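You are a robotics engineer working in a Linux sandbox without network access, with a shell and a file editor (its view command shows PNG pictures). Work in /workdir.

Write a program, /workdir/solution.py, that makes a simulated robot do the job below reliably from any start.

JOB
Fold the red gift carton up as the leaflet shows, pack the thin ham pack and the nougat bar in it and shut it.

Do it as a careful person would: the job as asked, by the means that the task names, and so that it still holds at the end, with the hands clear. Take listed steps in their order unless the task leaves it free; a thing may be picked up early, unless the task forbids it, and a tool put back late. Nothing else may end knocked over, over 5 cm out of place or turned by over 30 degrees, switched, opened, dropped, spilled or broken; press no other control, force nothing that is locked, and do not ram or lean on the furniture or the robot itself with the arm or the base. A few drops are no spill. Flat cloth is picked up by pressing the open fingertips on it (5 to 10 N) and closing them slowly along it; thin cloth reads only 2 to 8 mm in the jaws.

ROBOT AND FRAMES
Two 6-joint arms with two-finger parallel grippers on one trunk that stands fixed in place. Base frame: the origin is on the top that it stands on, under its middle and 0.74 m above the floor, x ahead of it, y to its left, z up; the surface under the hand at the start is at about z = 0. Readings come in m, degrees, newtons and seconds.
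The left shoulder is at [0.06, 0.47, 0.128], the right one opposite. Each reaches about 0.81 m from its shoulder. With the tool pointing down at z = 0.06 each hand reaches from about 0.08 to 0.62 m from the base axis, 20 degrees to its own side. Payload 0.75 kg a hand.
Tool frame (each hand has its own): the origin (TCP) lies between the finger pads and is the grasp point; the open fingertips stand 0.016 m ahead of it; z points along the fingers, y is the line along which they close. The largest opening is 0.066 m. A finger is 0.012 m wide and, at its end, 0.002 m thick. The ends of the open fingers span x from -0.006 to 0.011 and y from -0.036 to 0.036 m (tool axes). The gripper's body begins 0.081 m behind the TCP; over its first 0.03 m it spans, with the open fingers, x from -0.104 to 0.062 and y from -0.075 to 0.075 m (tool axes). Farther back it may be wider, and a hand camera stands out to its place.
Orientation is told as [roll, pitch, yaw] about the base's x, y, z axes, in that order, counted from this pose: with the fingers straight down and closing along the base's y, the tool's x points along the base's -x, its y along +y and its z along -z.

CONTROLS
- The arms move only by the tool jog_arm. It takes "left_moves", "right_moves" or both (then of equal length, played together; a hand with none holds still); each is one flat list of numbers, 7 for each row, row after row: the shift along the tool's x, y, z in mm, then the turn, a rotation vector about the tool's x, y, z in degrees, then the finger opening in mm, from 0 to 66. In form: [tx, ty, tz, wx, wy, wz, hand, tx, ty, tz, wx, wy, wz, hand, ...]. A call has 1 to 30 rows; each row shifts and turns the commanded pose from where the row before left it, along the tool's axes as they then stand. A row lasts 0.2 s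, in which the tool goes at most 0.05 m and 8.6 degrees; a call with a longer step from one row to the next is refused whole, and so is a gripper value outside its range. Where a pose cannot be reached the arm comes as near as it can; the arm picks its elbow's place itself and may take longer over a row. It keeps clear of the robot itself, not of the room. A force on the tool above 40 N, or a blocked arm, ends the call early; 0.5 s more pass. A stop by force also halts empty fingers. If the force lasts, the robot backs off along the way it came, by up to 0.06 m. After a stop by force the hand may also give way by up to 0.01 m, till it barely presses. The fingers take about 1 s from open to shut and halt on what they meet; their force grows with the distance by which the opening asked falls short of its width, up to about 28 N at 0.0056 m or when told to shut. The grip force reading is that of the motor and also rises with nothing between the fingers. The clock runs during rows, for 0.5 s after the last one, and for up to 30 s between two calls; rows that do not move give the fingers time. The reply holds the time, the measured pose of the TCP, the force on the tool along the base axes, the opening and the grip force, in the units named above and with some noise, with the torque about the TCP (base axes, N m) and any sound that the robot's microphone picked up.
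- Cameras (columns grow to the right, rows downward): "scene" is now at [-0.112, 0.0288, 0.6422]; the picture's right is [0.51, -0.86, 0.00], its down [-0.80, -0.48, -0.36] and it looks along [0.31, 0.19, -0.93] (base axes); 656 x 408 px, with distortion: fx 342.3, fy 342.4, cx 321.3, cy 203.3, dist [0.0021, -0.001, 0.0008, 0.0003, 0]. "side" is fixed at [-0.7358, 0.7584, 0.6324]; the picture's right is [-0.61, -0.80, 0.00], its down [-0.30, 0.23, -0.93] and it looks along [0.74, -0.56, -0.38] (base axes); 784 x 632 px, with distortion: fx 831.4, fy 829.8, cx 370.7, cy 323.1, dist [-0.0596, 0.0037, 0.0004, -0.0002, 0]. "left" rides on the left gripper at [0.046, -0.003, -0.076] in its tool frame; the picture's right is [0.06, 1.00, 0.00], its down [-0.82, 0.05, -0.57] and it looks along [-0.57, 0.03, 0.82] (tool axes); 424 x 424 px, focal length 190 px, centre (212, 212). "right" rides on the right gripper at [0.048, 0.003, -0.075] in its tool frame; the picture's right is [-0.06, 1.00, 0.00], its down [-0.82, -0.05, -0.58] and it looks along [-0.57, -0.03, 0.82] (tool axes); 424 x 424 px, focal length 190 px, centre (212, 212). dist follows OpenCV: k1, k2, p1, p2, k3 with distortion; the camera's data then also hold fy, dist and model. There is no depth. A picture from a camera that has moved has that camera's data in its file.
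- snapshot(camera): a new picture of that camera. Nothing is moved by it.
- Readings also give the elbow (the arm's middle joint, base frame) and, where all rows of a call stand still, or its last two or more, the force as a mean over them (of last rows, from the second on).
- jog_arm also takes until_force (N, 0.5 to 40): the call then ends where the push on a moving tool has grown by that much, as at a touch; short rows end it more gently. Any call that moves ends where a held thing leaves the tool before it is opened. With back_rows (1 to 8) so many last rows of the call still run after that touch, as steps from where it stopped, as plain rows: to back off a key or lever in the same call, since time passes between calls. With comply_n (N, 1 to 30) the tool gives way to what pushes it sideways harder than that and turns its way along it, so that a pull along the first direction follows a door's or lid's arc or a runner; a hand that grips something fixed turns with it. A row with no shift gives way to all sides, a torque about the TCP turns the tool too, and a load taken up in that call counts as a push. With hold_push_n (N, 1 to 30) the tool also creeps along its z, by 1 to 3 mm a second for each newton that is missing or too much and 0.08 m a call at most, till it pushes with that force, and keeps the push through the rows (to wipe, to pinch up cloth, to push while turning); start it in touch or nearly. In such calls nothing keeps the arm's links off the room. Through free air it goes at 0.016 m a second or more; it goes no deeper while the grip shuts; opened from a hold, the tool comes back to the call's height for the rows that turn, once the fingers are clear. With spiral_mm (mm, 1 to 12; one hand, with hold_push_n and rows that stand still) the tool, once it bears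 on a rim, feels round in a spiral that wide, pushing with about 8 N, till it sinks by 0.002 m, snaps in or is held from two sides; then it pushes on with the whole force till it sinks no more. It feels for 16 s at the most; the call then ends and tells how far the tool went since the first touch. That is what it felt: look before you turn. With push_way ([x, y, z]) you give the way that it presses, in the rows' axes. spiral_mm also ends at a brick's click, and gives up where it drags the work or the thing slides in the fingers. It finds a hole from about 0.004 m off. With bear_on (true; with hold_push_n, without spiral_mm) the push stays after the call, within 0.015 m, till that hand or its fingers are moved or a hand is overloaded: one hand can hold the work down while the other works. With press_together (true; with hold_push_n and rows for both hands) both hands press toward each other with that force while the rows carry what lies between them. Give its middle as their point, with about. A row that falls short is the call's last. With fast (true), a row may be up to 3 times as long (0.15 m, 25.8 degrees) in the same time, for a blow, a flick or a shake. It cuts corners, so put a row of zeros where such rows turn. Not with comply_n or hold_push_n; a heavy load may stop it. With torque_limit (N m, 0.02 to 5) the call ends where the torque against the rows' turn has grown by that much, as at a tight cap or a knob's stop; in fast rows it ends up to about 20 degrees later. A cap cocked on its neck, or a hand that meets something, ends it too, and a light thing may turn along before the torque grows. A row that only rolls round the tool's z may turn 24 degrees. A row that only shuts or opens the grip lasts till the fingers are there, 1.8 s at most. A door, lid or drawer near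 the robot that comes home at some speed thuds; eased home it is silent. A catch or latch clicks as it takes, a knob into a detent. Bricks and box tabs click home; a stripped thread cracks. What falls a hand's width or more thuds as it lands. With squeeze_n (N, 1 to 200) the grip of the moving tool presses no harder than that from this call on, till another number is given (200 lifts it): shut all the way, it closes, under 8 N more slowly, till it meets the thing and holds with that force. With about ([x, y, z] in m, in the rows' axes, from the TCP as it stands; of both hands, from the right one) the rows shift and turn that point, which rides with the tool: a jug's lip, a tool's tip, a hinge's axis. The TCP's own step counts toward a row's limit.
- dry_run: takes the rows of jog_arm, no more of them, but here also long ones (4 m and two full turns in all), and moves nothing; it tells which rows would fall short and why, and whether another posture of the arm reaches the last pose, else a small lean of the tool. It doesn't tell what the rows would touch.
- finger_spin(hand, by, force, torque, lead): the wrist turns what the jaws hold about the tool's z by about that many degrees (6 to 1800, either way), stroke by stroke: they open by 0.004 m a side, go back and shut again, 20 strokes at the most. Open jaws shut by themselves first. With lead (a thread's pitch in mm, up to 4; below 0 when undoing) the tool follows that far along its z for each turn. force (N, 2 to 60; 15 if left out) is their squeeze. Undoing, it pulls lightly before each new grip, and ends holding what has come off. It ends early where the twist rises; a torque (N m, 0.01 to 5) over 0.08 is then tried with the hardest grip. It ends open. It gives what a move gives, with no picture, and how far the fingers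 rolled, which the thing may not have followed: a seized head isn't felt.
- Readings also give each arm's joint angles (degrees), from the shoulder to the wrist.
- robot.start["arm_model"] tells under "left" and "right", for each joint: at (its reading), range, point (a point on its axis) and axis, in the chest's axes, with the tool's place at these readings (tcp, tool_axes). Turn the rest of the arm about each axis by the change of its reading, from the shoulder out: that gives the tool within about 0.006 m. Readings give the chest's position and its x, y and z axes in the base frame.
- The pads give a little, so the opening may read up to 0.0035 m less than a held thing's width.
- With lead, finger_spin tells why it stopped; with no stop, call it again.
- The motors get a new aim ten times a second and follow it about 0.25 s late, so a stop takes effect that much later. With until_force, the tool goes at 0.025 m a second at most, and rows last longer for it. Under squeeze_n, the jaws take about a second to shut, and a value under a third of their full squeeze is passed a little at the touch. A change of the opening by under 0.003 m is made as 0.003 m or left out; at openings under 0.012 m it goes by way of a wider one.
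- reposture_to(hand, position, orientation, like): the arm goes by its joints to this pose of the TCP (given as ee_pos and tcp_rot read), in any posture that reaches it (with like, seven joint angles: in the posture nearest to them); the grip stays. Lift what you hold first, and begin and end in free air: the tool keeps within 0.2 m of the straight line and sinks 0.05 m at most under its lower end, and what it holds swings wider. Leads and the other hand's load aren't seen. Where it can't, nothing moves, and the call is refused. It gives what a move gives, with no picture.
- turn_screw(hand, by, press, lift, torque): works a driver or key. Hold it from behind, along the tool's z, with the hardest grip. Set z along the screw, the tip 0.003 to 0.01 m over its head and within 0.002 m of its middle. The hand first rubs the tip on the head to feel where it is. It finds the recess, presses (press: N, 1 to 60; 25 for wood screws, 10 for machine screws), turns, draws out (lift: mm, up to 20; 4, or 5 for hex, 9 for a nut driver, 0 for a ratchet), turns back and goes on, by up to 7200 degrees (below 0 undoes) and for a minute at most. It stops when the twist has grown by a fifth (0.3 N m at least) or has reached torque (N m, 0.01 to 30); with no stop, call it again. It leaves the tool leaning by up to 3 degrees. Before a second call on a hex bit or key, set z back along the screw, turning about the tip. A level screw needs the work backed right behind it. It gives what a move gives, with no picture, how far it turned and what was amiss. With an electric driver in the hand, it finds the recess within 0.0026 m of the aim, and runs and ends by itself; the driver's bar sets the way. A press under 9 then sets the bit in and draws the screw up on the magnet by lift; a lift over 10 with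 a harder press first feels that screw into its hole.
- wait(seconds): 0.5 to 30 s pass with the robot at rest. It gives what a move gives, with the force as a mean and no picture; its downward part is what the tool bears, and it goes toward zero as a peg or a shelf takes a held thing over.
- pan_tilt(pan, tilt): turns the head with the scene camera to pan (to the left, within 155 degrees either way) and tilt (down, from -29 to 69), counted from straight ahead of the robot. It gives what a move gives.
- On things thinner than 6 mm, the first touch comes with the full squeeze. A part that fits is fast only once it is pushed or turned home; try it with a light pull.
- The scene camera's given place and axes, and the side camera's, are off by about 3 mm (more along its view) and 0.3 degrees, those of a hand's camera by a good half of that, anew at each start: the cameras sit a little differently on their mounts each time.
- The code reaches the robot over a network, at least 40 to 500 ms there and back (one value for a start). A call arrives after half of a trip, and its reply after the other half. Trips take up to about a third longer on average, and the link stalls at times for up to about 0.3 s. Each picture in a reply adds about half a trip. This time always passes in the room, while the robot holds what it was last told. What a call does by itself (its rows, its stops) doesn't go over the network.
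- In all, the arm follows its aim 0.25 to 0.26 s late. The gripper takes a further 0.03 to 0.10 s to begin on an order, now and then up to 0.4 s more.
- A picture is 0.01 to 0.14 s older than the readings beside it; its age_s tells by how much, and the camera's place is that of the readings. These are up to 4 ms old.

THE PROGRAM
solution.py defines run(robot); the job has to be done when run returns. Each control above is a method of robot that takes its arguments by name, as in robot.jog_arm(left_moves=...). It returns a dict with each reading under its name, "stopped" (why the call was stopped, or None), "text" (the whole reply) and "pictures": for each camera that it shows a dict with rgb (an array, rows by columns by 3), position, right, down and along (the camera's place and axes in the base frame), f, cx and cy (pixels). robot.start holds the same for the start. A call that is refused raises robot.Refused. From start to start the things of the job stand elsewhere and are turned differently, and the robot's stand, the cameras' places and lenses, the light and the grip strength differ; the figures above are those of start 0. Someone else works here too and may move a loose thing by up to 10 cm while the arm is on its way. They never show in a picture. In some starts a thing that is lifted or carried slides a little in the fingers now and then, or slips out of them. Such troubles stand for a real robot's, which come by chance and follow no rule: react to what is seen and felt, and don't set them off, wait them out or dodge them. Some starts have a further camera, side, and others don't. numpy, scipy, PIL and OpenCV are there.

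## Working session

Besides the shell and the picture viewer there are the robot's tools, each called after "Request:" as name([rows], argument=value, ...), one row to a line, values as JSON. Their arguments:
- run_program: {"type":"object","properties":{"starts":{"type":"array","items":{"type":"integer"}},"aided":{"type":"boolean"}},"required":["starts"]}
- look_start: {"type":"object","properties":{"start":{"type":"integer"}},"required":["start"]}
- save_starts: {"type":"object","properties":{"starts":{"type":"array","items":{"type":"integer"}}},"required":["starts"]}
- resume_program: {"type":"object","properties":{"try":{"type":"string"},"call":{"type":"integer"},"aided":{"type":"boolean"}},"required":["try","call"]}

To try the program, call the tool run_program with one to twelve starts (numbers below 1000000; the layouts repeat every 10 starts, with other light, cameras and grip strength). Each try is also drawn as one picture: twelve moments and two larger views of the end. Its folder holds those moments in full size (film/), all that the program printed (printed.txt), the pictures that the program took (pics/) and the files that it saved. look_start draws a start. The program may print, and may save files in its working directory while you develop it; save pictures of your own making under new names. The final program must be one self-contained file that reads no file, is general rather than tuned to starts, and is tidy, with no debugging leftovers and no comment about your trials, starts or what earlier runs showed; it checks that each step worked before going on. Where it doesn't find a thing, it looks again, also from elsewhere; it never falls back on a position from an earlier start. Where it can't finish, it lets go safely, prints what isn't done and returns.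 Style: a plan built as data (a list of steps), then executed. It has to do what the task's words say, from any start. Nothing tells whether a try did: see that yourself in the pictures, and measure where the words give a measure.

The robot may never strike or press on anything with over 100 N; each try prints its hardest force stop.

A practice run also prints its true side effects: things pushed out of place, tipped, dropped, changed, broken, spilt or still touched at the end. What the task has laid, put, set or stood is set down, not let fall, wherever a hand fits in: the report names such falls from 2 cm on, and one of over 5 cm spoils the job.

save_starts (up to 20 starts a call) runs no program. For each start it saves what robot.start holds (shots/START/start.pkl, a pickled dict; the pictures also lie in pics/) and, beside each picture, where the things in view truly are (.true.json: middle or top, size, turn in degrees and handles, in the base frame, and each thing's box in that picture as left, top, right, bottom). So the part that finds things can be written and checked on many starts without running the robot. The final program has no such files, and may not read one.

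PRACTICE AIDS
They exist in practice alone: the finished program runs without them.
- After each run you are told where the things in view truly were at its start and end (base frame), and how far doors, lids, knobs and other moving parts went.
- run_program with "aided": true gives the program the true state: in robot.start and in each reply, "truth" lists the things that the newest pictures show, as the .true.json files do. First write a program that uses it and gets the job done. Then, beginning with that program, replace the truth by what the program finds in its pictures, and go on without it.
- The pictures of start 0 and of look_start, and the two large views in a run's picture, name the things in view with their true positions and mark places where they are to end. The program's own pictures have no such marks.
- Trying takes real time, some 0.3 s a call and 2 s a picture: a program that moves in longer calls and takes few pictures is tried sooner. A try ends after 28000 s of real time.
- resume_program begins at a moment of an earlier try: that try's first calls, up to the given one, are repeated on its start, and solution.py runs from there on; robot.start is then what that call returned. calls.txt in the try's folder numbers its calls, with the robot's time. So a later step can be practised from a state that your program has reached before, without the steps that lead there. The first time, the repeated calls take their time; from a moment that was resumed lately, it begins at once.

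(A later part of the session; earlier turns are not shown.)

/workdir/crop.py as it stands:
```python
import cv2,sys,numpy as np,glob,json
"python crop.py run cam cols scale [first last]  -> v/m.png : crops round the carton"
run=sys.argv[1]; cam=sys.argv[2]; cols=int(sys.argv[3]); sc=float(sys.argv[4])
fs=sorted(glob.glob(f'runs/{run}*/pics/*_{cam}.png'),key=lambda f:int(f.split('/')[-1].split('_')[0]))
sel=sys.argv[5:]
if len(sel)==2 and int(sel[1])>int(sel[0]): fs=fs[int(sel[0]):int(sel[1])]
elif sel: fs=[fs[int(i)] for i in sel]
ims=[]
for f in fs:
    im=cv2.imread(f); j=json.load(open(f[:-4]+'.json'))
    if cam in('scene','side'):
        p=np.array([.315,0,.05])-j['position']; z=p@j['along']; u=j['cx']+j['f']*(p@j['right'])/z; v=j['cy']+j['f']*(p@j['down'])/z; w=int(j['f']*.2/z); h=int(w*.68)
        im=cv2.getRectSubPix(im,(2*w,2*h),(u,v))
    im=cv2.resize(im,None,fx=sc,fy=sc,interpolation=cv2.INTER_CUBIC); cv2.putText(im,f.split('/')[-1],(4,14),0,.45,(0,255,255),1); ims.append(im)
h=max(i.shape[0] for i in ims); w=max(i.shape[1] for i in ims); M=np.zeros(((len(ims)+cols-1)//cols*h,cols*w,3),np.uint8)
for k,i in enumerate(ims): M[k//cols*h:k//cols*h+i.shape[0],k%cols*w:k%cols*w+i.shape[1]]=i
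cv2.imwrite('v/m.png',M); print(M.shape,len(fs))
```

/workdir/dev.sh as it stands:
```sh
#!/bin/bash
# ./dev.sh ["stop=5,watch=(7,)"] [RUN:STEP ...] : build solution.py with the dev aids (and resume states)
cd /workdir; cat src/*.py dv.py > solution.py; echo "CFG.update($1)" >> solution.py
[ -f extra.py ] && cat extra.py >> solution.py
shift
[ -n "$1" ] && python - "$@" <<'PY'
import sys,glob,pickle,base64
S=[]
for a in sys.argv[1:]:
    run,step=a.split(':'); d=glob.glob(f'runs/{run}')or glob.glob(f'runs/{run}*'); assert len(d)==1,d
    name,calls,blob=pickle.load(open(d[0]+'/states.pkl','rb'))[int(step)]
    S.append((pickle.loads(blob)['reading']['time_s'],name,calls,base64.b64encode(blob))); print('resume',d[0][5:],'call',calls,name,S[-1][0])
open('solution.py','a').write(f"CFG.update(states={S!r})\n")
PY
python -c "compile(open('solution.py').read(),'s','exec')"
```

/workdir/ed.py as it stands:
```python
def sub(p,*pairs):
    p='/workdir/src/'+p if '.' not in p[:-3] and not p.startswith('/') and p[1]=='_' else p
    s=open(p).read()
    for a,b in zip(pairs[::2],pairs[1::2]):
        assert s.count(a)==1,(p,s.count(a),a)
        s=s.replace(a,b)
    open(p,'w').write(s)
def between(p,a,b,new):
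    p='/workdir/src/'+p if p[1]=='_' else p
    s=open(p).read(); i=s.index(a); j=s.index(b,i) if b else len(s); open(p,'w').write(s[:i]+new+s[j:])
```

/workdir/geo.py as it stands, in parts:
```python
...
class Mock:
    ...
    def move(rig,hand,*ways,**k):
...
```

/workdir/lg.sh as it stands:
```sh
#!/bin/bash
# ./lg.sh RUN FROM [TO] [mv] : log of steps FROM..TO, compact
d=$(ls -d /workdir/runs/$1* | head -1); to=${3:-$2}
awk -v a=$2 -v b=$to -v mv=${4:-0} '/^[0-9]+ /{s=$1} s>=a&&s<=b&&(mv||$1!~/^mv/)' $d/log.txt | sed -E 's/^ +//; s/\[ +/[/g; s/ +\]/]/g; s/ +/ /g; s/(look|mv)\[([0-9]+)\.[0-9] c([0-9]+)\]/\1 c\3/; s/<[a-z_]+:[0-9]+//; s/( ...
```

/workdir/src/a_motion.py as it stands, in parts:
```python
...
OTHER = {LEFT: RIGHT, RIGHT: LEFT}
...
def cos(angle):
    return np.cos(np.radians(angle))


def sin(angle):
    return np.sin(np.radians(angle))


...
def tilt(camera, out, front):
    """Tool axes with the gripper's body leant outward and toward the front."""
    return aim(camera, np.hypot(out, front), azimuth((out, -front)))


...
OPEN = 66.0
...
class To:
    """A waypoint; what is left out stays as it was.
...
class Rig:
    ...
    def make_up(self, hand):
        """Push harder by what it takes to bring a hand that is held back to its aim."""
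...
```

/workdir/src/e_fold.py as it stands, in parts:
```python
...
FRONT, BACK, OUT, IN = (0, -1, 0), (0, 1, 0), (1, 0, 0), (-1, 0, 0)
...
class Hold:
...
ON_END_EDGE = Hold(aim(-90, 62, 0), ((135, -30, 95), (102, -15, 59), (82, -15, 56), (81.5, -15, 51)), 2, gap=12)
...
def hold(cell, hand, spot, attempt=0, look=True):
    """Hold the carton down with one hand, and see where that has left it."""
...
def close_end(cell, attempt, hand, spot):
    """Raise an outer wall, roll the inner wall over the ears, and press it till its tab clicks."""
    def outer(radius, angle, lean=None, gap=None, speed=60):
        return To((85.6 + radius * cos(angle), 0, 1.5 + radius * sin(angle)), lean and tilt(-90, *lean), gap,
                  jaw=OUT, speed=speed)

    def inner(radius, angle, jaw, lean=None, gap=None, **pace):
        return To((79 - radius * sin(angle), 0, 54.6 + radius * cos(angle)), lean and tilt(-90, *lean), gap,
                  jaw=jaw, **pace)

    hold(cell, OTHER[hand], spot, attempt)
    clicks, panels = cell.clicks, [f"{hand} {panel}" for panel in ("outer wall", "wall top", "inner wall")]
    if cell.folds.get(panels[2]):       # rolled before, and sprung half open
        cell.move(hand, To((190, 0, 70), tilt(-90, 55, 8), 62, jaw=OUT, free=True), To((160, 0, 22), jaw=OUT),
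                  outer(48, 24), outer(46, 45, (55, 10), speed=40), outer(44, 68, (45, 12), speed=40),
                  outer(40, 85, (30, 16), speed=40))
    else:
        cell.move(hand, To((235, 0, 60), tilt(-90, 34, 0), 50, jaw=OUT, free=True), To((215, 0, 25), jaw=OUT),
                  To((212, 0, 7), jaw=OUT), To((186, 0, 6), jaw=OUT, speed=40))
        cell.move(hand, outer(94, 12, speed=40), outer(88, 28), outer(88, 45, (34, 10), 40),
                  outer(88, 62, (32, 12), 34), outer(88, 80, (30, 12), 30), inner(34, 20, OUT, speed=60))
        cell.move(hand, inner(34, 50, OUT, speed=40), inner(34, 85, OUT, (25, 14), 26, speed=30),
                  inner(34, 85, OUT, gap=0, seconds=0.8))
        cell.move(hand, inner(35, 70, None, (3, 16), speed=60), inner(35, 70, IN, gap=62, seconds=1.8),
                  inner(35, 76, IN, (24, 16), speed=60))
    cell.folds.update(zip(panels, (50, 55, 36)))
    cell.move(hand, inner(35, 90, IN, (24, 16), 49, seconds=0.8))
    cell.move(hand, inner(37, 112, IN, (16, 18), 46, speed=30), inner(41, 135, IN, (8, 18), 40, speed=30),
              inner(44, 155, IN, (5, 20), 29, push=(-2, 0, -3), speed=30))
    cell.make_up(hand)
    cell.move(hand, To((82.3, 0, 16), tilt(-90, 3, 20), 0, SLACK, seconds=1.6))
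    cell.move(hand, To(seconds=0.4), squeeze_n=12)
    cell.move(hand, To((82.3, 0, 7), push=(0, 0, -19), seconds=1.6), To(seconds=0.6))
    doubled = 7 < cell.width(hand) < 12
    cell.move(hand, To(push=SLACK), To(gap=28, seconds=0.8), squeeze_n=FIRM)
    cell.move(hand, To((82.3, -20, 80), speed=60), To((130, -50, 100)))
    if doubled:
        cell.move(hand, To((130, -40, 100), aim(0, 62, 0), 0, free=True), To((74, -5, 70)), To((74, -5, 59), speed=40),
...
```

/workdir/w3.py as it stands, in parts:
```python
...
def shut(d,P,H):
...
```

```bash
cd /workdir; for r in 061 062; do W=130 ./lg.sh $r 12 12 1 | sed 's/|H.*F[0-9]*//' | grep -v "hold\|release\|rest\|withdraw\|park"; done; W=150 ./lg.sh 063 23 23 1 | grep -v "release\|rest"; python crop.py 061 side 5 1.0 6 26
```

```text
12 close the right end [727.8 c253 cpu0]
c268 close_end:1306 r to[214 -0 74] e[-1.6 1.2 -1.1] F[-0 1 2] w51.0 
c271 close_end:1306 r to[194 -0 39] e[-1.4 0.8 0.1] F[-0 1 2] w51.0 
c274 close_end:1306 r to[191 0 21] e[-1.6 1.6 0.4] F[-0 1 2] w51.0 
c277 close_end:1306 r to[165 0 20] e[-1.7 0.5 -0.8] F[2 -3 0] w51.0 
c280 close_end:1308 r to[157 -0 35] e[-0.9 1.4 -2] F[0 -0 -3] w51.0 Ro=4 Rt=3 Ri=28 
c283 close_end:1308 r to[143 0 57] e[0.3 1.1 -2.3] F[1 -0 -4] w51.2 Ro=12 Rt=7 Ri=35 
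c286 close_end:1308 r to[131 -1 75] e[-0.2 2 -2.1] F[-1 4 -1] w40.1 Ro=27 Rt=10 Ri=40 
c289 close_end:1308 r to[112 -1 88] e[0.5 0.7 -2.2] F[4 -3 -1] w33.8 Ro=45 
c292 close_end:1308 r to[88 -1 96] e[-0.5 1.2 -2.5] F[4 -2 -1] w31.1 Ro=66 Ri=38 
c295 close_end:1308 r to[54 -1 94] e[-0.3 0.8 -2.2] F[4 -2 0] w30.9 Ro=90 Rt=7 Ri=35 
c298 close_end:1310 r to[40 -1 84] e[-0.4 1.6 -2.2] F[5 -2 1] w31.1 Rfe=105 Rbe=100 Ro=92 Rt=18 Ri=50 
c301 close_end:1310 r to[33 -1 63] e[-1.7 1.9 0.5] F[4 -2 0] w25.2 Rt=25 Ri=71 
c304 close_end:1310 r to[45 0 58] e[-3.6 0.9 0.8] F[-4 3 0] w0.0 Rfe=91 Rbe=91 Ro=88 Rt=22 Ri=77 
c307 close_end:1312 r to[46 -0 67] e[-1.6 1 -1.2] F[4 -1 0] w0.0 Ro=84 Rt=20 Ri=73 
c310 close_end:1312 r to[77 0 65] e[-2.3 1.2 0.5] F[-4 2 1] w61.7 Ro=38 Rt=18 Ri=85 
c313 close_end:1312 r to[73 2 51] e[-2 0.7 -0.3] F[-3 2 1] w61.7 Rfe=94 Ro=33 Rt=20 Ri=129 
c316 close_end:1315 r to[66 1 45] e[-1.5 1.5 -0.3] F[3 -1 1] w49.1 Rfe=96 Rbe=96 Ro=35 Rt=18 Ri=136 
c319 close_end:1316 r to[67 1 35] e[-1.9 1.4 -0.2] F[3 -2 1] w46.0 Rfe=94 Rbe=94 Ri=143 
c322 close_end:1316 r to[70 0 23] e[0.8 8 3.9] F[8 -1 5] w39.9 B=76 Rfe=91 Rbe=91 Ri=150 
c325 close_end:1316 r to[75 0 13] e[1.3 13.8 8.5] F[8 1 15] w29.2 B=68 Ri=154 
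c328 make_up:333 r to[75 0 13] e[-6.1 -10.8 -7.8] F[-1 3 4] w29.0 Rfe=93 Ro=28 Rt=21 
c331 close_end:1319 r to[82 -0 16] e[-4.6 -9.4 -6.2] F[1 -4 -2] w4.2 F=80 Rfe=99 Ro=26 Rt=16 Ri=150 
c334 close_end:1320 r to[82 -0 16] e[-2.3 -7.9 -5.5] F[2 -3 -3] w2.9 Rfe=95 Ro=21 
c337 close_end:1321 r to[82 0 7] e[-0.8 -5.5 -1.8] F[6 -4 27] w2.7 F=86 Ro=16 Ri=153 
c340 close_end:1321 r to[82 -0 7] e[-0.8 -5.4 -1.9] F[6 -3 28] w2.7 
c343 close_end:1323 r to[82 0 7] e[-1.2 -5.4 -1.9] F[4 -5 13] w2.7 
c346 close_end:1323 r to[82 -0 7] e[-6.9 -5.7 1.3] F[-5 2 2] w26.2 Rfe=91 Ro=-0 Rt=10 
c349 close_end:1324 r to[82 -20 80] e[-1.8 0.6 -1.6] F[0 -0 -2] w27.5 Ro=15 Ri=91 
c352 close_end:1324 r to[130 -50 100] e[-2.8 2.3 -0.4] F[-4 2 -0] w27.5 
Attempt 1 to close the right end failed: the right end hasn't clicked home.
NOT DONE from close the right end
12 close the right end [622.6 c241 cpu0]
c256 close_end:1306 r to[214 -0 74] e[-0.7 3.4 2.7] F[1 1 2] w50.9 
c259 close_end:1306 r to[194 0 39] e[-1.4 3.1 1.9] F[0 -1 1] w50.9 
c262 close_end:1306 r to[191 -0 21] e[-0.8 3.6 2.8] F[1 1 1] w50.9 
c265 close_end:1306 r to[165 -0 20] e[-0.7 3.2 0.9] F[3 -4 1] w50.9 
c268 close_end:1308 r to[157 -0 35] e[0.2 2.8 -0] F[2 -1 -2] w50.9 Ro=4 Rt=4 Ri=29 
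c271 close_end:1308 r to[143 0 57] e[-0 4.1 0.1] F[1 0 -3] w50.9 Ro=13 Rt=8 Ri=35 
c274 close_end:1308 r to[131 -1 75] e[0.5 3.8 1.9] F[-1 3 -2] w40.3 Ro=28 Ri=37 
c277 close_end:1308 r to[112 -1 88] e[1.6 3.1 0.8] F[3 -1 -1] w33.8 Ro=45 
c280 close_end:1308 r to[88 -1 96] e[1 4.5 -0.5] F[4 -3 -1] w30.0 Ro=64 
c283 close_end:1308 r to[54 -1 94] e[1.2 5.9 1] F[4 -2 -0] w30.0 Rbe=89 Ro=89 Ri=33 
c286 close_end:1310 r to[40 -1 84] e[2.4 5.8 1.1] F[4 -3 0] w30.0 Rfe=105 Rbe=96 Ro=92 Rt=16 Ri=46 
c289 close_end:1310 r to[33 -1 63] e[0.3 5.8 3.5] F[4 -2 3] w27.0 Rt=42 Ri=50 
c292 close_end:1310 r to[45 -0 58] e[-3.3 4.7 5.9] F[-4 3 2] w0.0 Rfe=92 Rbe=88 Ro=88 
c295 close_end:1312 r to[46 -0 67] e[-0.4 3.5 2.3] F[4 -1 1] w0.0 Ro=84 Rt=39 Ri=49 
c298 close_end:1312 r to[77 0 65] e[-1.6 4.9 4.3] F[-5 1 1] w61.6 
c301 close_end:1312 r to[73 2 51] e[-1.9 4.3 3.2] F[-4 3 1] w61.6 
c304 close_end:1315 r to[66 1 45] e[-0.7 4.6 4.6] F[5 -3 1] w49.0 Rbe=91 Ro=91 Rt=42 Ri=53 
c307 close_end:1316 r to[67 1 35] e[-1.2 4.6 4.5] F[4 -2 2] w46.4 Rfe=96 Rt=56 Ri=56 
c310 close_end:1316 r to[70 0 23] e[-0.3 5.4 4.7] F[5 -2 2] w38.4 Rfe=92 Rt=73 Ri=63 
c313 close_end:1316 r to[75 0 13] e[-1.3 2.9 1] F[-0 2 2] w29.3 B=74 Rfe=89 Rbe=89 Ro=88 Rt=90 Ri=64 
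c316 make_up:333 r to[75 0 13] e[-1.3 -1.1 -1.1] F[-1 1 2] w29.3 Rt=93 
c319 close_end:1319 r to[82 0 16] e[0.7 -0.5 -2.7] F[-1 0 -5] w8.7 Rt=71 Ri=109 
c322 close_end:1320 r to[82 0 16] e[0.6 -0.4 -2.3] F[-1 2 -5] w8.7 
c325 close_end:1321 r to[82 0 7] e[0.5 -0.7 4.4] F[4 -4 25] w8.7 Rt=78 Ri=102 
!! 680.8 jog_arm close_end:1321 heard: click 
c328 close_end:1321 r to[82 0 7] e[0.5 -0.6 3.9] F[4 -3 25] w8.7 Rt=80 Ri=100 
c331 close_end:1323 r to[82 0 7] e[0.6 -0.3 4] F[5 -4 13] w8.7 F=87 Rt=82 
c334 close_end:1323 r to[82 0 7] e[-0.9 -1.1 -1] F[1 -1 1] w27.7 Ri=98 
c337 close_end:1324 r to[82 -20 80] e[-0.2 1.9 0.5] F[0 -0 -2] w27.7 
c340 close_end:1324 r to[130 -50 100] e[-1.1 3.2 1.9] F[-3 3 -0] w27.7 
c344 close_end:1326 r to[130 -40 100] e[1.1 3.4 -0.4] F[-1 1 2] w0.0 
c347 close_end:1326 r to[74 -5 70] e[1.7 -0.6 3.2] F[1 -3 1] w0.0 
c350 close_end:1326 r to[74 -5 59] e[-0.2 1.4 3.2] F[0 1 1] w0.0 
c353 close_end:1326 r to[74 -5 59] e[-0.6 0.7 -0.2] F[-7 4 16] w0.0 Rt=94 Ri=85 
c356 close_end:1328 r to[74 -5 59] e[-0.6 0.4 0] F[-0 0 0] w0.0 
c359 close_end:1328 r to[76 -5 75] e[0.3 4.2 0.1] F[-0 -1 -3] w0.0 
c362 close_end:1328 r to[130 -40 100] e[-2.5 5.3 1.9] F[-3 2 -2] w0.0 F=89 
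look c364 check_fold:1162 err[2.6 2.3 -0.9] n186/0.89 ~B:75 ~lid:8 ~Ro:88 
STOP
23 shut the lid [1011.7 c398 cpu0]
c400 hold:1140 l to[135 -30 95] e[-1.7 1.2 1.5] F[2 -3 1] w24.1 
look c401 hold:1142 err[3.9 2.4 -0.9] n172/0.83 ~B:88 ~lid:-40 F=89 B=89 lid=-40 tuck=52 Lfe=89 Lbe=89 Lo=90 Lt=94 Li=85 Lw=93 Rfe=89 Rbe=89 Ro=90 Rt=
c402 hold:1148 l to[82 -15 51] e[-1.8 1 0.9] F[3 -2 2] w12.2 
c403 hold:1152 l to[81 -15 51] e[-2.2 1.2 -1] F[4 -1 20] w14.6 
look c404 hold:1155 err[3.9 3.2 -0.7] n177/0.85 ~B:88 ~lid:-39 moved[6 -0.4 1]
c405 shut_lid:1473 r to[20 112 102] e[-1.9 -0.2 -1.2] F[3 -5 1] w0.0 |H e[-2 1 -1] F18
c406 shut_lid:1474 r to[20 -2 95] e[-0.7 1.5 0.4] F[3 -4 2] w0.0 |H e[-2 1 -1] F18
c407 shut_lid:1477 r to[20 -19 113] e[1.2 4.9 -0.5] F[-5 8 -0] w50.4 |H e[-3 1 -1] F17
c408 shut_lid:1478 r to[20 -23 99] e[-1.6 -3.2 0.3] F[-3 4 2] w44.4 |H e[-3 1 -1] F17
c409 shut_lid:1479 r to[20 -14 91] e[-2 -6.3 -2.2] F[-2 -2 3] w28.1 |H e[-3 1 -1] F17
c410 shut_lid:1480 r to[20 -23 70] e[-1.9 -3.8 -3.8] F[-2 -3 3] w28.1 |H e[-3 1 -1] F17
c411 shut_lid:1481 r to[20 -36 82] e[1.5 5.6 -0.2] F[4 0 1] w48.5 |H e[-3 1 -1] F17
c414 shut_lid:1483 r to[20 -40 63] e[1.2 4.5 -3.8] F[2 1 11] w48.1 
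c416 shut_lid:1486 r to[150 -30 130] e[-0.7 1.7 -0.1] F[-2 3 1] w48.3 
look c421 check_fold:1162 err[2.5 1.9 0.1] n341/0.87 ~B:91 ~lid:92 B=92 lid=92 tuck=88
look c424 check_fold:1162 err[2.4 1.9 0.1] n338/0.87 ~B:91 ~lid:92 ~tuck:89 
c425 withdraw:1535<<module>:74 l to[199 -43 115] e[0.1 1.1 -1.3] F[-1 1 -0] w65.5 
c426 withdraw:1537<<module>:74 l to[245 -42 163] e[-2.9 2.4 -0.1] F[-1 -0 -2] w65.5 
c427 park:781 l to[340 10 190] e[-2.8 3 1.8] F[1 -2 -2] w65.5 
c428 withdraw:1535<<module>:74 r to[201 -42 115] e[-0.8 0.5 -0.3] F[-2 2 0] w63.9 
c429 withdraw:1537<<module>:74 r to[246 -42 163] e[-1.5 0.2 -2.2] F[-1 -0 -2] w63.9 
c430 park:781 r to[340 10 190] e[-2.1 -0.1 0.1] F[1 0 -2] w63.9 
DONE 1089.9 {'F': 89, 'B': 92, 'lid': 92, 'tuck': 88, 'Lfe': 89, 'Lbe': 89, 'Lo': 90, 'Lt': 94, 'Li': 85, 'Lw': 93, 'Rfe': 89, 'Rbe': 89, 'Ro': 90, 'R
(616, 1140, 3) 20
```

View /workdir/v/m.png

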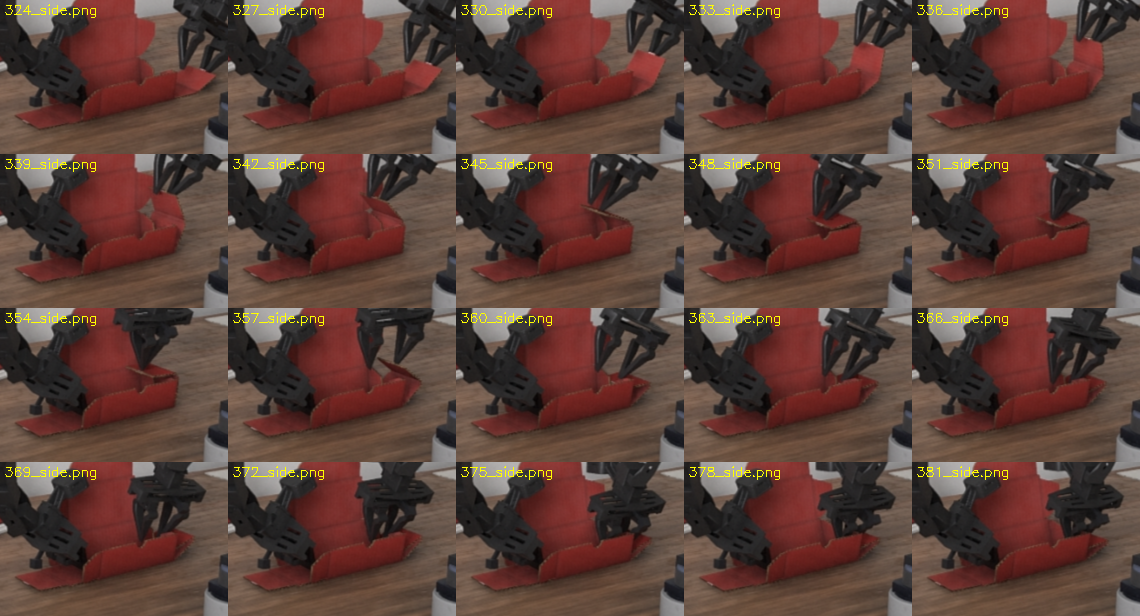

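```bash
cd /workdir && cp -r src keep/src_060
python - <<'EOF'
from ed import *
between('e_fold.py','''        cell.move(hand, inner(35, 70, None, (3, 16), speed=60)''','''    cell.make_up(hand)''','''        cell.move(hand, inner(35, 60, None, (3, 16), speed=60), inner(35, 60, IN, gap=62, seconds=1.8),
                  inner(35, 62, IN, (30, 14), speed=60))
    cell.folds.update(zip(panels, (50, 55, 36)))
    # Only a push close to the wall top bends both of its hinges alike.
    cell.move(hand, astride(47, (40, 12), 28, 0, seconds=1.2), astride(36, (28, 14), 24, 6, speed=20),
              astride(24, (14, 18), 23, 5, speed=25), astride(15, (5, 20), 22, 3, speed=25))
''')
sub('e_fold.py','''    hold(cell, OTHER[hand], spot, attempt)
    clicks,''','''    def astride(height, lean, gap, force, **pace):
        return To((87.5, 0, height), tilt(-90, *lean), gap, (0, 0, -force), OUT, **pace)

    hold(cell, OTHER[hand], spot, attempt)
    clicks,''')
EOF
python geo.py from=12 to=17 | grep -A12 "close"| head -40; ./dev.sh "steps=1,watch=(12,),cams=('scene',),split=1,attempts=1" 060_start44:12 060_start45:12
```

```text
12 close the right end
  5 close_end:220 r n=26 free r.fingerB/Ri:2@26
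  13 close_end:235 r n=11 r.rail/Ri:2@9
  14 close_end:237 r n=7 r.rail/Ri:2@1
  16 close_end:240 r n=51 free r.fingerA/Ri:-1@45 r.fingerB/Ri:-1@47
13 lean the lid back
  19 release:37<rest:41<hold:48 l n=9 l.rail/Lw:1@5
  24 bend_lid:278 l n=33 free l.fingerA/tuck:-1@33 l.fingerB/tuck:-0@33
14 fold the left back ear in
  28 fold_ear:169 l n=27 free l.fingerB/Lbe:-1@21
15 fold the left front ear in
  32 fold_ear:169 l n=23 free l.fingerA/Lfe:-1@17
  33 fold_ear:171 l n=11 l.fingerB/r.rail:7@11
  34 fold_ear:174 l n=11 l.fingerB/r.rail:6@1
16 lift the left end flap
  36 lift_end_flap:189 l n=41 free l.fingerA/table:-0@39 l.fingerB/Li:4@39 l.fingerA/Li:0@41
17 close the left end
  43 close_end:220 l n=17 free l.fingerA/Li:1@17
  47 close_end:230 l n=19 l.dummy/tuck:-1@19
  48 make_up:333<close_end:232 l n=3 l.dummy/tuck:-1@1
  49 close_end:233 l n=8 l.dummy/tuck:-1@8
  50 close_end:234 l n=2 l.dummy/tuck:-1@1
  51 close_end:235 l n=11 l.rail/Li:2@9 l.dummy/tuck:-1@3
  52 close_end:237 l n=7 l.rail/Li:2@1 l.dummy/tuck:-1@1
  53 close_end:238 l n=10 l.dummy/tuck:-1@1
  54 close_end:240 l n=54 free l.fingerA/Li:-1@47 l.fingerB/Li:-1@51
([], 237, 73, array([100.8,  27. ,  23.9,  45.1,   6.3,  16.4]))
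resume 060_start44 call 253 close the right end 727.4
resume 060_start45 call 241 close the right end 622.3
```

Request:
resume_program(try="060_start44", call=253, aided=true)

```text
start 44: the program ran to its end; ended at 835 s after 94 calls; force stops 0; side effects: none; picture: runs/064_start44/film.png
truly, at the start (base frame, m): red gift carton middle [0.231, 0.181, 0.002], turned 82.0 degrees; thin ham pack middle [0.265, 0.525, 0.009], turned -87.0 degrees; red gift carton inside top [0.227, 0.181, 0.003], turned 82.0 degrees; nougat bar middle [0.285, -0.136, 0.008], turned -24.0 degrees; sealing ring middle [0.31, -0.49, 0.005], turned -90.0 degrees; barrel lid middle [0.31, -0.405, 0.014], turned -90.0 degrees; nozzle holder middle [0.312, -0.572, 0.016], turned -80.0 degrees; round nozzle middle [0.215, -0.437, 0.029], turned -90.0 degrees; star nozzle middle [0.215, -0.502, 0.029], turned -90.0 degrees; nozzle block middle [0.215, -0.532, 0.027], turned -90.0 degrees; flat nozzle middle [0.215, -0.567, 0.029], turned -90.0 degrees; red gift carton right inner wall middle [0.254, 0.351, 0.002], turned to -0.0 degrees (shut 90.0, open 0.0); red gift carton right wall top middle [0.25, 0.322, 0.002], turned to -0.0 degrees (shut 90.0, open 0.0); red gift carton right front ear middle [0.312, 0.272, 0.002], turned to -0.0 degrees (shut 90.0, open 0.0); red gift carton right outer wall middle [0.246, 0.292, 0.002], turned to -0.0 degrees (shut 90.0, open 0.0); red gift carton right back ear middle [0.177, 0.29, 0.002], turned to 0.0 degrees (shut 90.0, open 0.0)
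truly, at the end (base frame, m): red gift carton middle [0.301, -0.006, 0.002], turned -86.0 degrees; thin ham pack middle [0.265, 0.525, 0.009], turned -87.0 degrees; red gift carton inside top [0.305, -0.006, 0.003], turned -86.0 degrees; nougat bar middle [0.083, -0.254, 0.008], turned 90.0 degrees; barrel lid middle [0.31, -0.405, 0.014], turned -90.0 degrees; round nozzle middle [0.215, -0.437, 0.029], turned -90.0 degrees; sealing ring middle [0.31, -0.49, 0.005], turned -90.0 degrees; star nozzle middle [0.215, -0.502, 0.029], turned -90.0 degrees; red gift carton left inner wall middle [0.29, 0.165, 0.003], turned to 0.0 degrees (shut 90.0, open 0.0); red gift carton right wall top middle [0.308, -0.125, 0.047], turned to 34.1 degrees (shut 90.0, open 0.0); red gift carton left lid wing middle [0.353, 0.091, 0.095], turned to -0.0 degrees (shut 90.0, open 0.0); red gift carton right lid wing middle [0.365, -0.095, 0.095], turned to -0.0 degrees (shut 90.0, open 0.0); red gift carton left wall top middle [0.292, 0.136, 0.002], turned to 0.8 degrees (shut 90.0, open 0.0); red gift carton right inner wall middle [0.307, -0.1, 0.057], turned to 77.1 degrees (shut 90.0, open 0.0); nozzle block middle [0.215, -0.532, 0.027], turned -90.0 degrees; red gift carton right outer wall middle [0.307, -0.108, 0.022], turned to 51.6 degrees (shut 90.0, open 0.0)
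truly, parts that move: red gift carton right inner wall turns from 90 (shut) to 0 (open) degrees: -0 at the start, -0 to 133.2 on the way, 77.1 at the end; red gift carton right wall top turns from 90 (shut) to 0 (open) degrees: -0 at the start, -0 to 61.7 on the way, 34.1 at the end; red gift carton right front ear turns from 90 (shut) to 0 (open) degrees: -0 at the start, -0 to 114.4 on the way, 90.8 at the end; red gift carton right outer wall turns from 90 (shut) to 0 (open) degrees: -0 at the start, -0 to 92 on the way, 51.6 at the end; red gift carton right back ear turns from 90 (shut) to 0 (open) degrees: 0 at the start, 0 to 112 on the way, 91.1 at the end; red gift carton back wall turns from 90 (shut) to 0 (open) degrees: 79.5 at the start, 77.9 to 79.5 on the way, 77.9 at the end; red gift carton front wall turns from 90 (shut) to 0 (open) degrees: 82.5 at the start, 81.5 to 82.6 on the way, 82.6 at the end; red gift carton lid turns from 90 (shut) to 0 (open) degrees: 9.2 at the start, 7 to 9.2 on the way, 7.1 at the end
NOT DONE close the right end
```

```bash
cd /workdir; for r in 064; do W=130 ./lg.sh $r 12 12 1 | sed 's/|H.*F[0-9]*//' | grep -v "hold\|release\|rest\|withdraw\|park" | tail -n +10; done
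```

```text
c280 close_end:1311 r to[88 -1 96] e[-0.7 1.2 -2.3] F[4 -2 0] w31.1 Ro=65 
c282 close_end:1311 r to[54 -1 94] e[-0.9 1.1 -1.1] F[3 -2 0] w31.1 Ro=90 Rt=7 Ri=36 
c284 close_end:1313 r to[40 -1 84] e[-0.9 2 -1.5] F[5 -4 1] w31.1 Rfe=104 Rbe=100 Ro=92 Rt=17 Ri=50 
c286 close_end:1313 r to[33 -1 63] e[-1.4 2.2 1.3] F[4 -2 1] w25.0 Rfe=102 Ri=79 
c288 close_end:1313 r to[45 -0 58] e[-3.8 1 1] F[-4 2 0] w0.0 Rfe=91 Rbe=91 Ro=88 Rt=15 Ri=84 
c290 close_end:1315 r to[49 -0 72] e[-1.6 1 -0.8] F[4 -2 1] w0.0 Ro=82 Rt=12 Ri=76 
c292 close_end:1315 r to[80 0 70] e[-3.1 1 0.9] F[-4 3 0] w62.2 
c294 close_end:1315 r to[75 2 56] e[-2.9 1.2 0.4] F[-3 2 1] w62.2 
c296 close_end:1319 r to[77 -1 56] e[-0.1 3.2 -0.1] F[-1 3 1] w29.0 Rfe=94 Ro=91 Rt=10 Ri=74 
c298 close_end:1319 r to[77 -1 42] e[1.8 2 -4.9] F[4 -1 2] w22.3 Rfe=92 Rt=14 Ri=131 
!! 775.9 jog_arm close_end:1319 stopped in row 5 (right hand): the held thing left the tool
c303 close_end:1319 r to[76 -0 27] e[0.7 0.4 -4.5] F[1 0 6] w22.7 Rfe=90 Rt=23 Ri=133 
c305 close_end:1319 r to[77 -0 16] e[0.7 3.1 3.1] F[9 -2 7] w22.5 Rt=28 Ri=131 
!! 782.0 jog_arm make_up:333 stopped in row 3 (right hand): the held thing left the tool
c310 make_up:333 r to[77 -0 16] e[1.8 4.2 -0.6] F[5 -0 5] w21.6 Rt=33 Ri=129 
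c312 close_end:1322 r to[82 0 16] e[0.7 3.2 -1.6] F[3 -0 -0] w9.2 Rt=57 Ri=123 
c314 close_end:1323 r to[82 0 16] e[0.7 3 -1.2] F[4 -1 0] w9.0 Rt=59 Ri=121 
c316 close_end:1324 r to[82 0 7] e[1.4 2.4 -2.7] F[-3 4 18] w9.0 Rt=61 Ri=119 
c318 close_end:1324 r to[82 0 7] e[1.4 2.4 -2.8] F[-1 4 18] w9.0 
c320 close_end:1326 r to[82 0 7] e[1.2 1.9 -2.9] F[-3 3 0] w8.8 
c322 close_end:1326 r to[82 0 7] e[1.1 -0.5 -2.9] F[-1 1 1] w28.1 Rbe=89 Rt=51 
c324 close_end:1327 r to[82 -20 80] e[0.4 0 -0.8] F[-1 0 -2] w27.9 Rbe=87 Ro=52 Rt=34 Ri=77 
c326 close_end:1327 r to[130 -50 100] e[0.2 1.6 0.1] F[-2 1 -0] w27.9 
c329 close_end:1329 r to[130 -40 100] e[0.3 -0.5 -0.1] F[-3 3 -2] w0.0 
c331 close_end:1329 r to[74 -5 70] e[0.1 -1.3 -0.3] F[2 -3 0] w0.0 
c333 close_end:1329 r to[74 -5 59] e[-2.5 -0.9 3.6] F[-1 1 5] w0.0 Rbe=92 Ro=53 Ri=85 
c335 close_end:1329 r to[74 -5 59] e[-1.7 -2.1 1.8] F[0 0 21] w0.0 Rfe=109 Rbe=112 Ro=60 
c337 close_end:1331 r to[74 -5 59] e[-1.9 -3 1.8] F[-0 -1 5] w0.0 Rfe=114 
c339 close_end:1331 r to[76 -5 75] e[-0.1 -0.4 -1.2] F[0 0 -3] w0.0 Rfe=91 Rbe=91 Ro=52 Ri=77 
c341 close_end:1331 r to[130 -40 100] e[-2.2 -0.2 -2.1] F[-2 2 -2] w0.0 
Attempt 1 to close the right end failed: the right end hasn't clicked home.
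NOT DONE from close the right end
```

```bash
cd /workdir && python - <<'EOF'
from ed import *
between('e_fold.py','''def close_end(''','''    cell.make_up(hand)''','''def close_end(cell, attempt, hand, spot):
    """Raise an outer wall, roll the inner wall over the ears, and press it till its tab clicks."""
    def outer(radius, angle, lean=None, speed=60):
        return To((85.6 + radius * cos(angle), 0, 1.5 + radius * sin(angle)), lean and tilt(-90, *lean), jaw=OUT,
                  speed=speed)

    def inner(radius, angle, lean, gap, **pace):
        return To((79 - radius * sin(angle), 0, 54.6 + radius * cos(angle)), tilt(-90, *lean), gap, jaw=IN, **pace)

    def ironing(x, z, inward, downward):
        return To((x, 0, z), push=(-inward, 0, -downward), jaw=OUT, seconds=0.8)

    hold(cell, OTHER[hand], spot, attempt)
    clicks, panels = cell.clicks, [f"{hand} {panel}" for panel in ("outer wall", "wall top", "inner wall")]
    if cell.folds.get(panels[0], 0) < 25:
        cell.move(hand, To((235, 0, 60), tilt(-90, 34, 0), OPEN, jaw=OUT, free=True), To((215, 0, 25), jaw=OUT),
                  To((212, 0, 7), jaw=OUT), To((186, 0, 6), jaw=OUT, speed=40))
        cell.move(hand, outer(94, 12, speed=40), outer(88, 28), outer(88, 45, (34, 10)), outer(88, 62, (32, 12)),
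                  outer(88, 80, (30, 12)), outer(88, 98), To(seconds=1), outer(88, 70), outer(88, 42, (45, 10)))
    else:
        cell.move(hand, To((190, 0, 70), tilt(-90, 45, 10), OPEN, jaw=OUT, free=True))
    cell.folds.update(zip(panels, (50, 45, 30)))
    cell.move(hand, outer(70, 22), outer(48, 26), outer(48, 45), outer(48, 68, (38, 12)), outer(48, 86, (30, 12)))
    # A push far out would bend only the weaker of the wall top's two hinges, so iron the wall top itself.
    cell.move(hand, ironing(87, 52, 6, -2), ironing(86, 60, 8, -2), ironing(81, 64, 8, 2), ironing(74, 62, 7, 5),
              ironing(67, 57, 4, 6), To(seconds=1.6))
    cell.move(hand, ironing(72, 66, 0, 0), To((92, 0, 62), tilt(-90, 45, 12), jaw=OUT, speed=50),
              outer(47, 78, (55, 12)), outer(46, 87, speed=40))
    cell.move(hand, inner(36, 60, (38, 14), 50, speed=40), inner(35, 90, (24, 16), 49, seconds=0.8))
    cell.move(hand, inner(37, 112, (16, 18), 46, speed=30), inner(41, 135, (8, 18), 40, speed=30),
              inner(44, 155, (5, 20), 29, push=(-2, 0, -3), speed=30))
''')
EOF
python geo.py from=12 to=17 | grep "close"| head -40; ./dev.sh "steps=1,watch=(12,),cams=('scene',),split=1,attempts=1" 060_start44:12 060_start45:12
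```

```text
12 close the right end
  5 close_end:215 r n=26 free r.fingerB/Ri:2@26
  11 close_end:229 r n=8 r.rail/Ri:-1@8
  12 make_up:333<close_end:231 r n=3 r.rail/Ri:-1@1
  13 close_end:232 r n=8 r.rail/Ri:-1@1
  14 close_end:233 r n=2 r.rail/Ri:2@1
  15 close_end:234 r n=11 r.rail/Ri:-1@9
  16 close_end:236 r n=7 r.rail/Ri:-1@1
  17 close_end:237 r n=10 r.rail/Ri:3@1
  18 close_end:239 r n=51 free r.fingerA/Ri:-1@47 r.fingerB/Ri:-1@47
17 close the left end
  45 close_end:215 l n=17 free l.fingerA/Li:1@17
  51 close_end:229 l n=8 l.rail/Li:-1@8 l.dummy/tuck:-1@7
  52 make_up:333<close_end:231 l n=3 l.rail/Li:-1@1 l.dummy/tuck:-1@1
  53 close_end:232 l n=8 l.rail/Li:-1@1 l.dummy/tuck:-1@1
  54 close_end:233 l n=2 l.rail/Li:2@1 l.dummy/tuck:-1@1
  55 close_end:234 l n=11 l.rail/Li:-1@9 l.dummy/tuck:-1@3
  56 close_end:236 l n=7 l.rail/Li:-1@1 l.dummy/tuck:-1@1
  57 close_end:237 l n=10 l.rail/Li:3@1 l.dummy/tuck:-1@1
  58 close_end:239 l n=54 free l.fingerA/Li:-1@51 l.fingerB/Li:-1@51
resume 060_start44 call 253 close the right end 727.4
resume 060_start45 call 241 close the right end 622.3
```

Request:
resume_program(try="060_start44", call=253, aided=true)

```text
start 44: the program ran to its end; ended at 824 s after 92 calls; force stops 1, the hardest at 41 N; side effects: none; picture: runs/065_start44/film.png
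truly, at the start (base frame, m): red gift carton middle [0.231, 0.181, 0.002], turned 82.0 degrees; thin ham pack middle [0.265, 0.525, 0.009], turned -87.0 degrees; red gift carton inside top [0.227, 0.181, 0.003], turned 82.0 degrees; nougat bar middle [0.285, -0.136, 0.008], turned -24.0 degrees; sealing ring middle [0.31, -0.49, 0.005], turned -90.0 degrees; barrel lid middle [0.31, -0.405, 0.014], turned -90.0 degrees; nozzle holder middle [0.312, -0.572, 0.016], turned -80.0 degrees; round nozzle middle [0.215, -0.437, 0.029], turned -90.0 degrees; star nozzle middle [0.215, -0.502, 0.029], turned -90.0 degrees; nozzle block middle [0.215, -0.532, 0.027], turned -90.0 degrees; flat nozzle middle [0.215, -0.567, 0.029], turned -90.0 degrees; red gift carton right inner wall middle [0.254, 0.351, 0.002], turned to -0.0 degrees (shut 90.0, open 0.0); red gift carton right wall top middle [0.25, 0.322, 0.002], turned to -0.0 degrees (shut 90.0, open 0.0); red gift carton right front ear middle [0.312, 0.272, 0.002], turned to -0.0 degrees (shut 90.0, open 0.0); red gift carton right outer wall middle [0.246, 0.292, 0.002], turned to -0.0 degrees (shut 90.0, open 0.0); red gift carton right back ear middle [0.177, 0.29, 0.002], turned to 0.0 degrees (shut 90.0, open 0.0)
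truly, at the end (base frame, m): red gift carton middle [0.302, -0.006, 0.002], turned -87.0 degrees; thin ham pack middle [0.265, 0.525, 0.009], turned -87.0 degrees; red gift carton inside top [0.306, -0.006, 0.003], turned -87.0 degrees; nougat bar middle [0.083, -0.254, 0.008], turned 90.0 degrees; barrel lid middle [0.31, -0.405, 0.014], turned -90.0 degrees; round nozzle middle [0.215, -0.437, 0.029], turned -90.0 degrees; sealing ring middle [0.31, -0.49, 0.005], turned -90.0 degrees; red gift carton right inner wall middle [0.309, -0.131, 0.077], turned to 24.0 degrees (shut 90.0, open 0.0); star nozzle middle [0.215, -0.502, 0.029], turned -90.0 degrees; red gift carton left inner wall middle [0.292, 0.165, 0.003], turned to 0.0 degrees (shut 90.0, open 0.0); red gift carton right wall top middle [0.309, -0.12, 0.05], turned to -13.6 degrees (shut 90.0, open 0.0); red gift carton left lid wing middle [0.375, 0.091, 0.089], turned to -0.0 degrees (shut 90.0, open 0.0); nozzle block middle [0.215, -0.532, 0.027], turned -90.0 degrees; red gift carton right lid wing middle [0.386, -0.095, 0.089], turned to -0.0 degrees (shut 90.0, open 0.0); red gift carton left wall top middle [0.294, 0.136, 0.002], turned to 0.9 degrees (shut 90.0, open 0.0); nozzle holder middle [0.312, -0.572, 0.016], turned -80.0 degrees
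truly, parts that move: red gift carton right inner wall turns from 90 (shut) to 0 (open) degrees: -0 at the start, -0 to 41.4 on the way, 24 at the end; red gift carton right wall top turns from 90 (shut) to 0 (open) degrees: -0 at the start, -37 to 9 on the way, -13.6 at the end; red gift carton right front ear turns from 90 (shut) to 0 (open) degrees: -0 at the start, -0 to 151.3 on the way, 90.7 at the end; red gift carton right outer wall turns from 90 (shut) to 0 (open) degrees: -0 at the start, -0 to 108.5 on the way, 60.5 at the end; red gift carton right back ear turns from 90 (shut) to 0 (open) degrees: 0 at the start, 0 to 148.9 on the way, 91.1 at the end; red gift carton back wall turns from 90 (shut) to 0 (open) degrees: 79.5 at the start, 62.3 to 79.5 on the way, 64 at the end; red gift carton front wall turns from 90 (shut) to 0 (open) degrees: 82.5 at the start, 62.2 to 82.5 on the way, 69 at the end; red gift carton lid turns from 90 (shut) to 0 (open) degrees: 9.2 at the start, 9.1 to 9.2 on the way, 9.1 at the end
NOT DONE close the right end
```

```bash
cd /workdir; for r in 065; do W=130 ./lg.sh $r 12 12 1 | sed 's/|H.*F[0-9]*//' | grep -v "hold\|release\|rest\|withdraw\|park" | tail -n +6; done
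```

```text
c272 close_end:1306 r to[150 -0 39] e[-1.3 1.5 -2.3] F[2 0 -2] w65.9 Ro=4 Rt=3 Ri=29 
c274 close_end:1306 r to[136 -0 61] e[-0 1.2 -2.8] F[1 -1 -4] w65.9 Ro=12 Rt=8 Ri=37 
c276 close_end:1306 r to[120 -2 82] e[-0.5 2.1 -1.9] F[-1 4 -1] w65.9 Ro=29 
c278 close_end:1306 r to[99 -2 97] e[-0.4 1.4 -2.3] F[3 -2 -1] w65.9 Ro=47 Ri=39 
c280 close_end:1306 r to[72 -2 105] e[-0.7 0.8 -1.9] F[4 -2 -1] w65.9 Ro=66 
c282 close_end:1306 r to[45 -2 105] e[0.4 1.2 -2] F[5 -2 -0] w65.9 Ro=85 Ri=36 
c284 close_end:1306 r to[45 -2 105] e[-0.6 1 -1.9] F[4 -2 -0] w65.9 
c286 close_end:1306 r to[87 -2 101] e[-2.2 0.4 -2.6] F[-3 2 -0] w65.9 Ro=63 Rt=3 Ri=27 
c288 close_end:1306 r to[128 -2 84] e[-2.2 1.3 -1.4] F[-2 3 -0] w65.9 Ro=44 Rt=1 Ri=24 
c290 close_end:1311 r to[127 -2 51] e[-0.8 0 -1] F[-1 1 2] w65.9 
c292 close_end:1311 r to[105 -2 46] e[-1.9 -1.9 -1.4] F[3 -3 0] w65.9 
c294 close_end:1311 r to[96 -2 59] e[-0.9 -0.9 -2.7] F[0 -0 -3] w65.9 Ro=47 
c296 close_end:1311 r to[78 -2 66] e[-0.5 -1.1 -2.7] F[3 -3 -0] w65.9 Ro=71 
c298 close_end:1311 r to[60 -2 66] e[0.4 0.1 -3.3] F[4 -2 -1] w65.9 Ro=89 
c300 close_end:1313 r to[58 -2 68] e[-1.3 0.2 -1.8] F[7 -1 -1] w65.9 Lo=2 Rfe=108 Rbe=101 Ro=92 
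c302 close_end:1313 r to[57 -2 76] e[-2.9 0.3 -3.2] F[6 -0 -4] w65.9 Rfe=115 Rbe=105 tilt=3 
c304 close_end:1313 r to[52 -2 80] e[1.6 0.4 -6.7] F[10 -2 -2] w65.9 Rfe=120 Rbe=107 tilt=3 
c306 close_end:1313 r to[45 -2 78] e[3.8 0.7 -9.4] F[11 -2 1] w65.9 Rfe=147 Rbe=145 Ro=101 tilt=2 
c308 close_end:1313 r to[38 -2 73] e[8.5 0.8 -11.8] F[12 -3 4] w65.9 F=68 Rfe=151 Rbe=148 Ro=106 
c310 close_end:1313 r to[38 -2 73] e[6 0.6 -11.9] F[10 -2 1] w65.9 F=63 B=62 Ro=108 
c312 close_end:1315 r to[43 -2 82] e[3 0.8 -8.5] F[-1 1 -2] w65.9 Rfe=120 Rbe=120 Ro=102 
c314 close_end:1315 r to[69 -3 85] e[-2.6 2.1 -0.3] F[-3 2 1] w65.9 F=69 Rfe=91 Rbe=91 Ro=88 
c316 close_end:1315 r to[76 -3 74] e[-0.5 1.7 -2.5] F[-1 -0 2] w65.9 Ro=81 
c318 close_end:1315 r to[69 -3 74] e[-0 1.9 -2.3] F[4 -2 1] w65.9 Ro=91 Ri=22 
c320 close_end:1317 r to[68 2 57] e[-11.5 -0.7 14.9] F[3 -5 15] w53.6 F=67 Rfe=134 Rbe=124 Ro=102 Rt=-6 Ri=24 
!! 790.3 jog_arm close_end:1317 stopped in row 3 (right hand): the held thing left the tool
c325 close_end:1317 r to[66 1 45] e[2.1 0.2 -1.7] F[4 -1 0] w49.1 F=69 Rfe=91 Rbe=91 Ro=85 Rt=-1 Ri=18 
c327 close_end:1318 r to[67 1 35] e[2.7 0.2 -1.9] F[5 -1 0] w46.2 Ro=82 
c329 close_end:1318 r to[70 0 23] e[1 1.9 4.6] F[7 -3 9] w40.9 Ri=29 
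c331 close_end:1318 r to[75 0 13] e[2.7 5.3 11.8] F[9 -1 23] w33.6 Ro=77 Ri=41 
c333 make_up:333 r to[75 0 13] e[2.3 5.5 11.8] F[12 -5 28] w33.8 
c335 close_end:1321 r to[82 0 16] e[1.4 6.9 14.7] F[7 -1 14] w3.6 Rfe=98 Rbe=96 Ro=93 Rt=-37 Ri=40 
c337 close_end:1322 r to[82 0 16] e[1.6 6.8 14.6] F[8 -1 10] w3.4 
!! 805.7 jog_arm close_end:1323 stopped in row 8 (right hand): the force on the tool passed its limit at 41 N (the readings are fr
Attempt 1 to close the right end failed: a move ended early (stopped in row 8 (right hand): the force on the tool passed its limit
NOT DONE from close the right end
```

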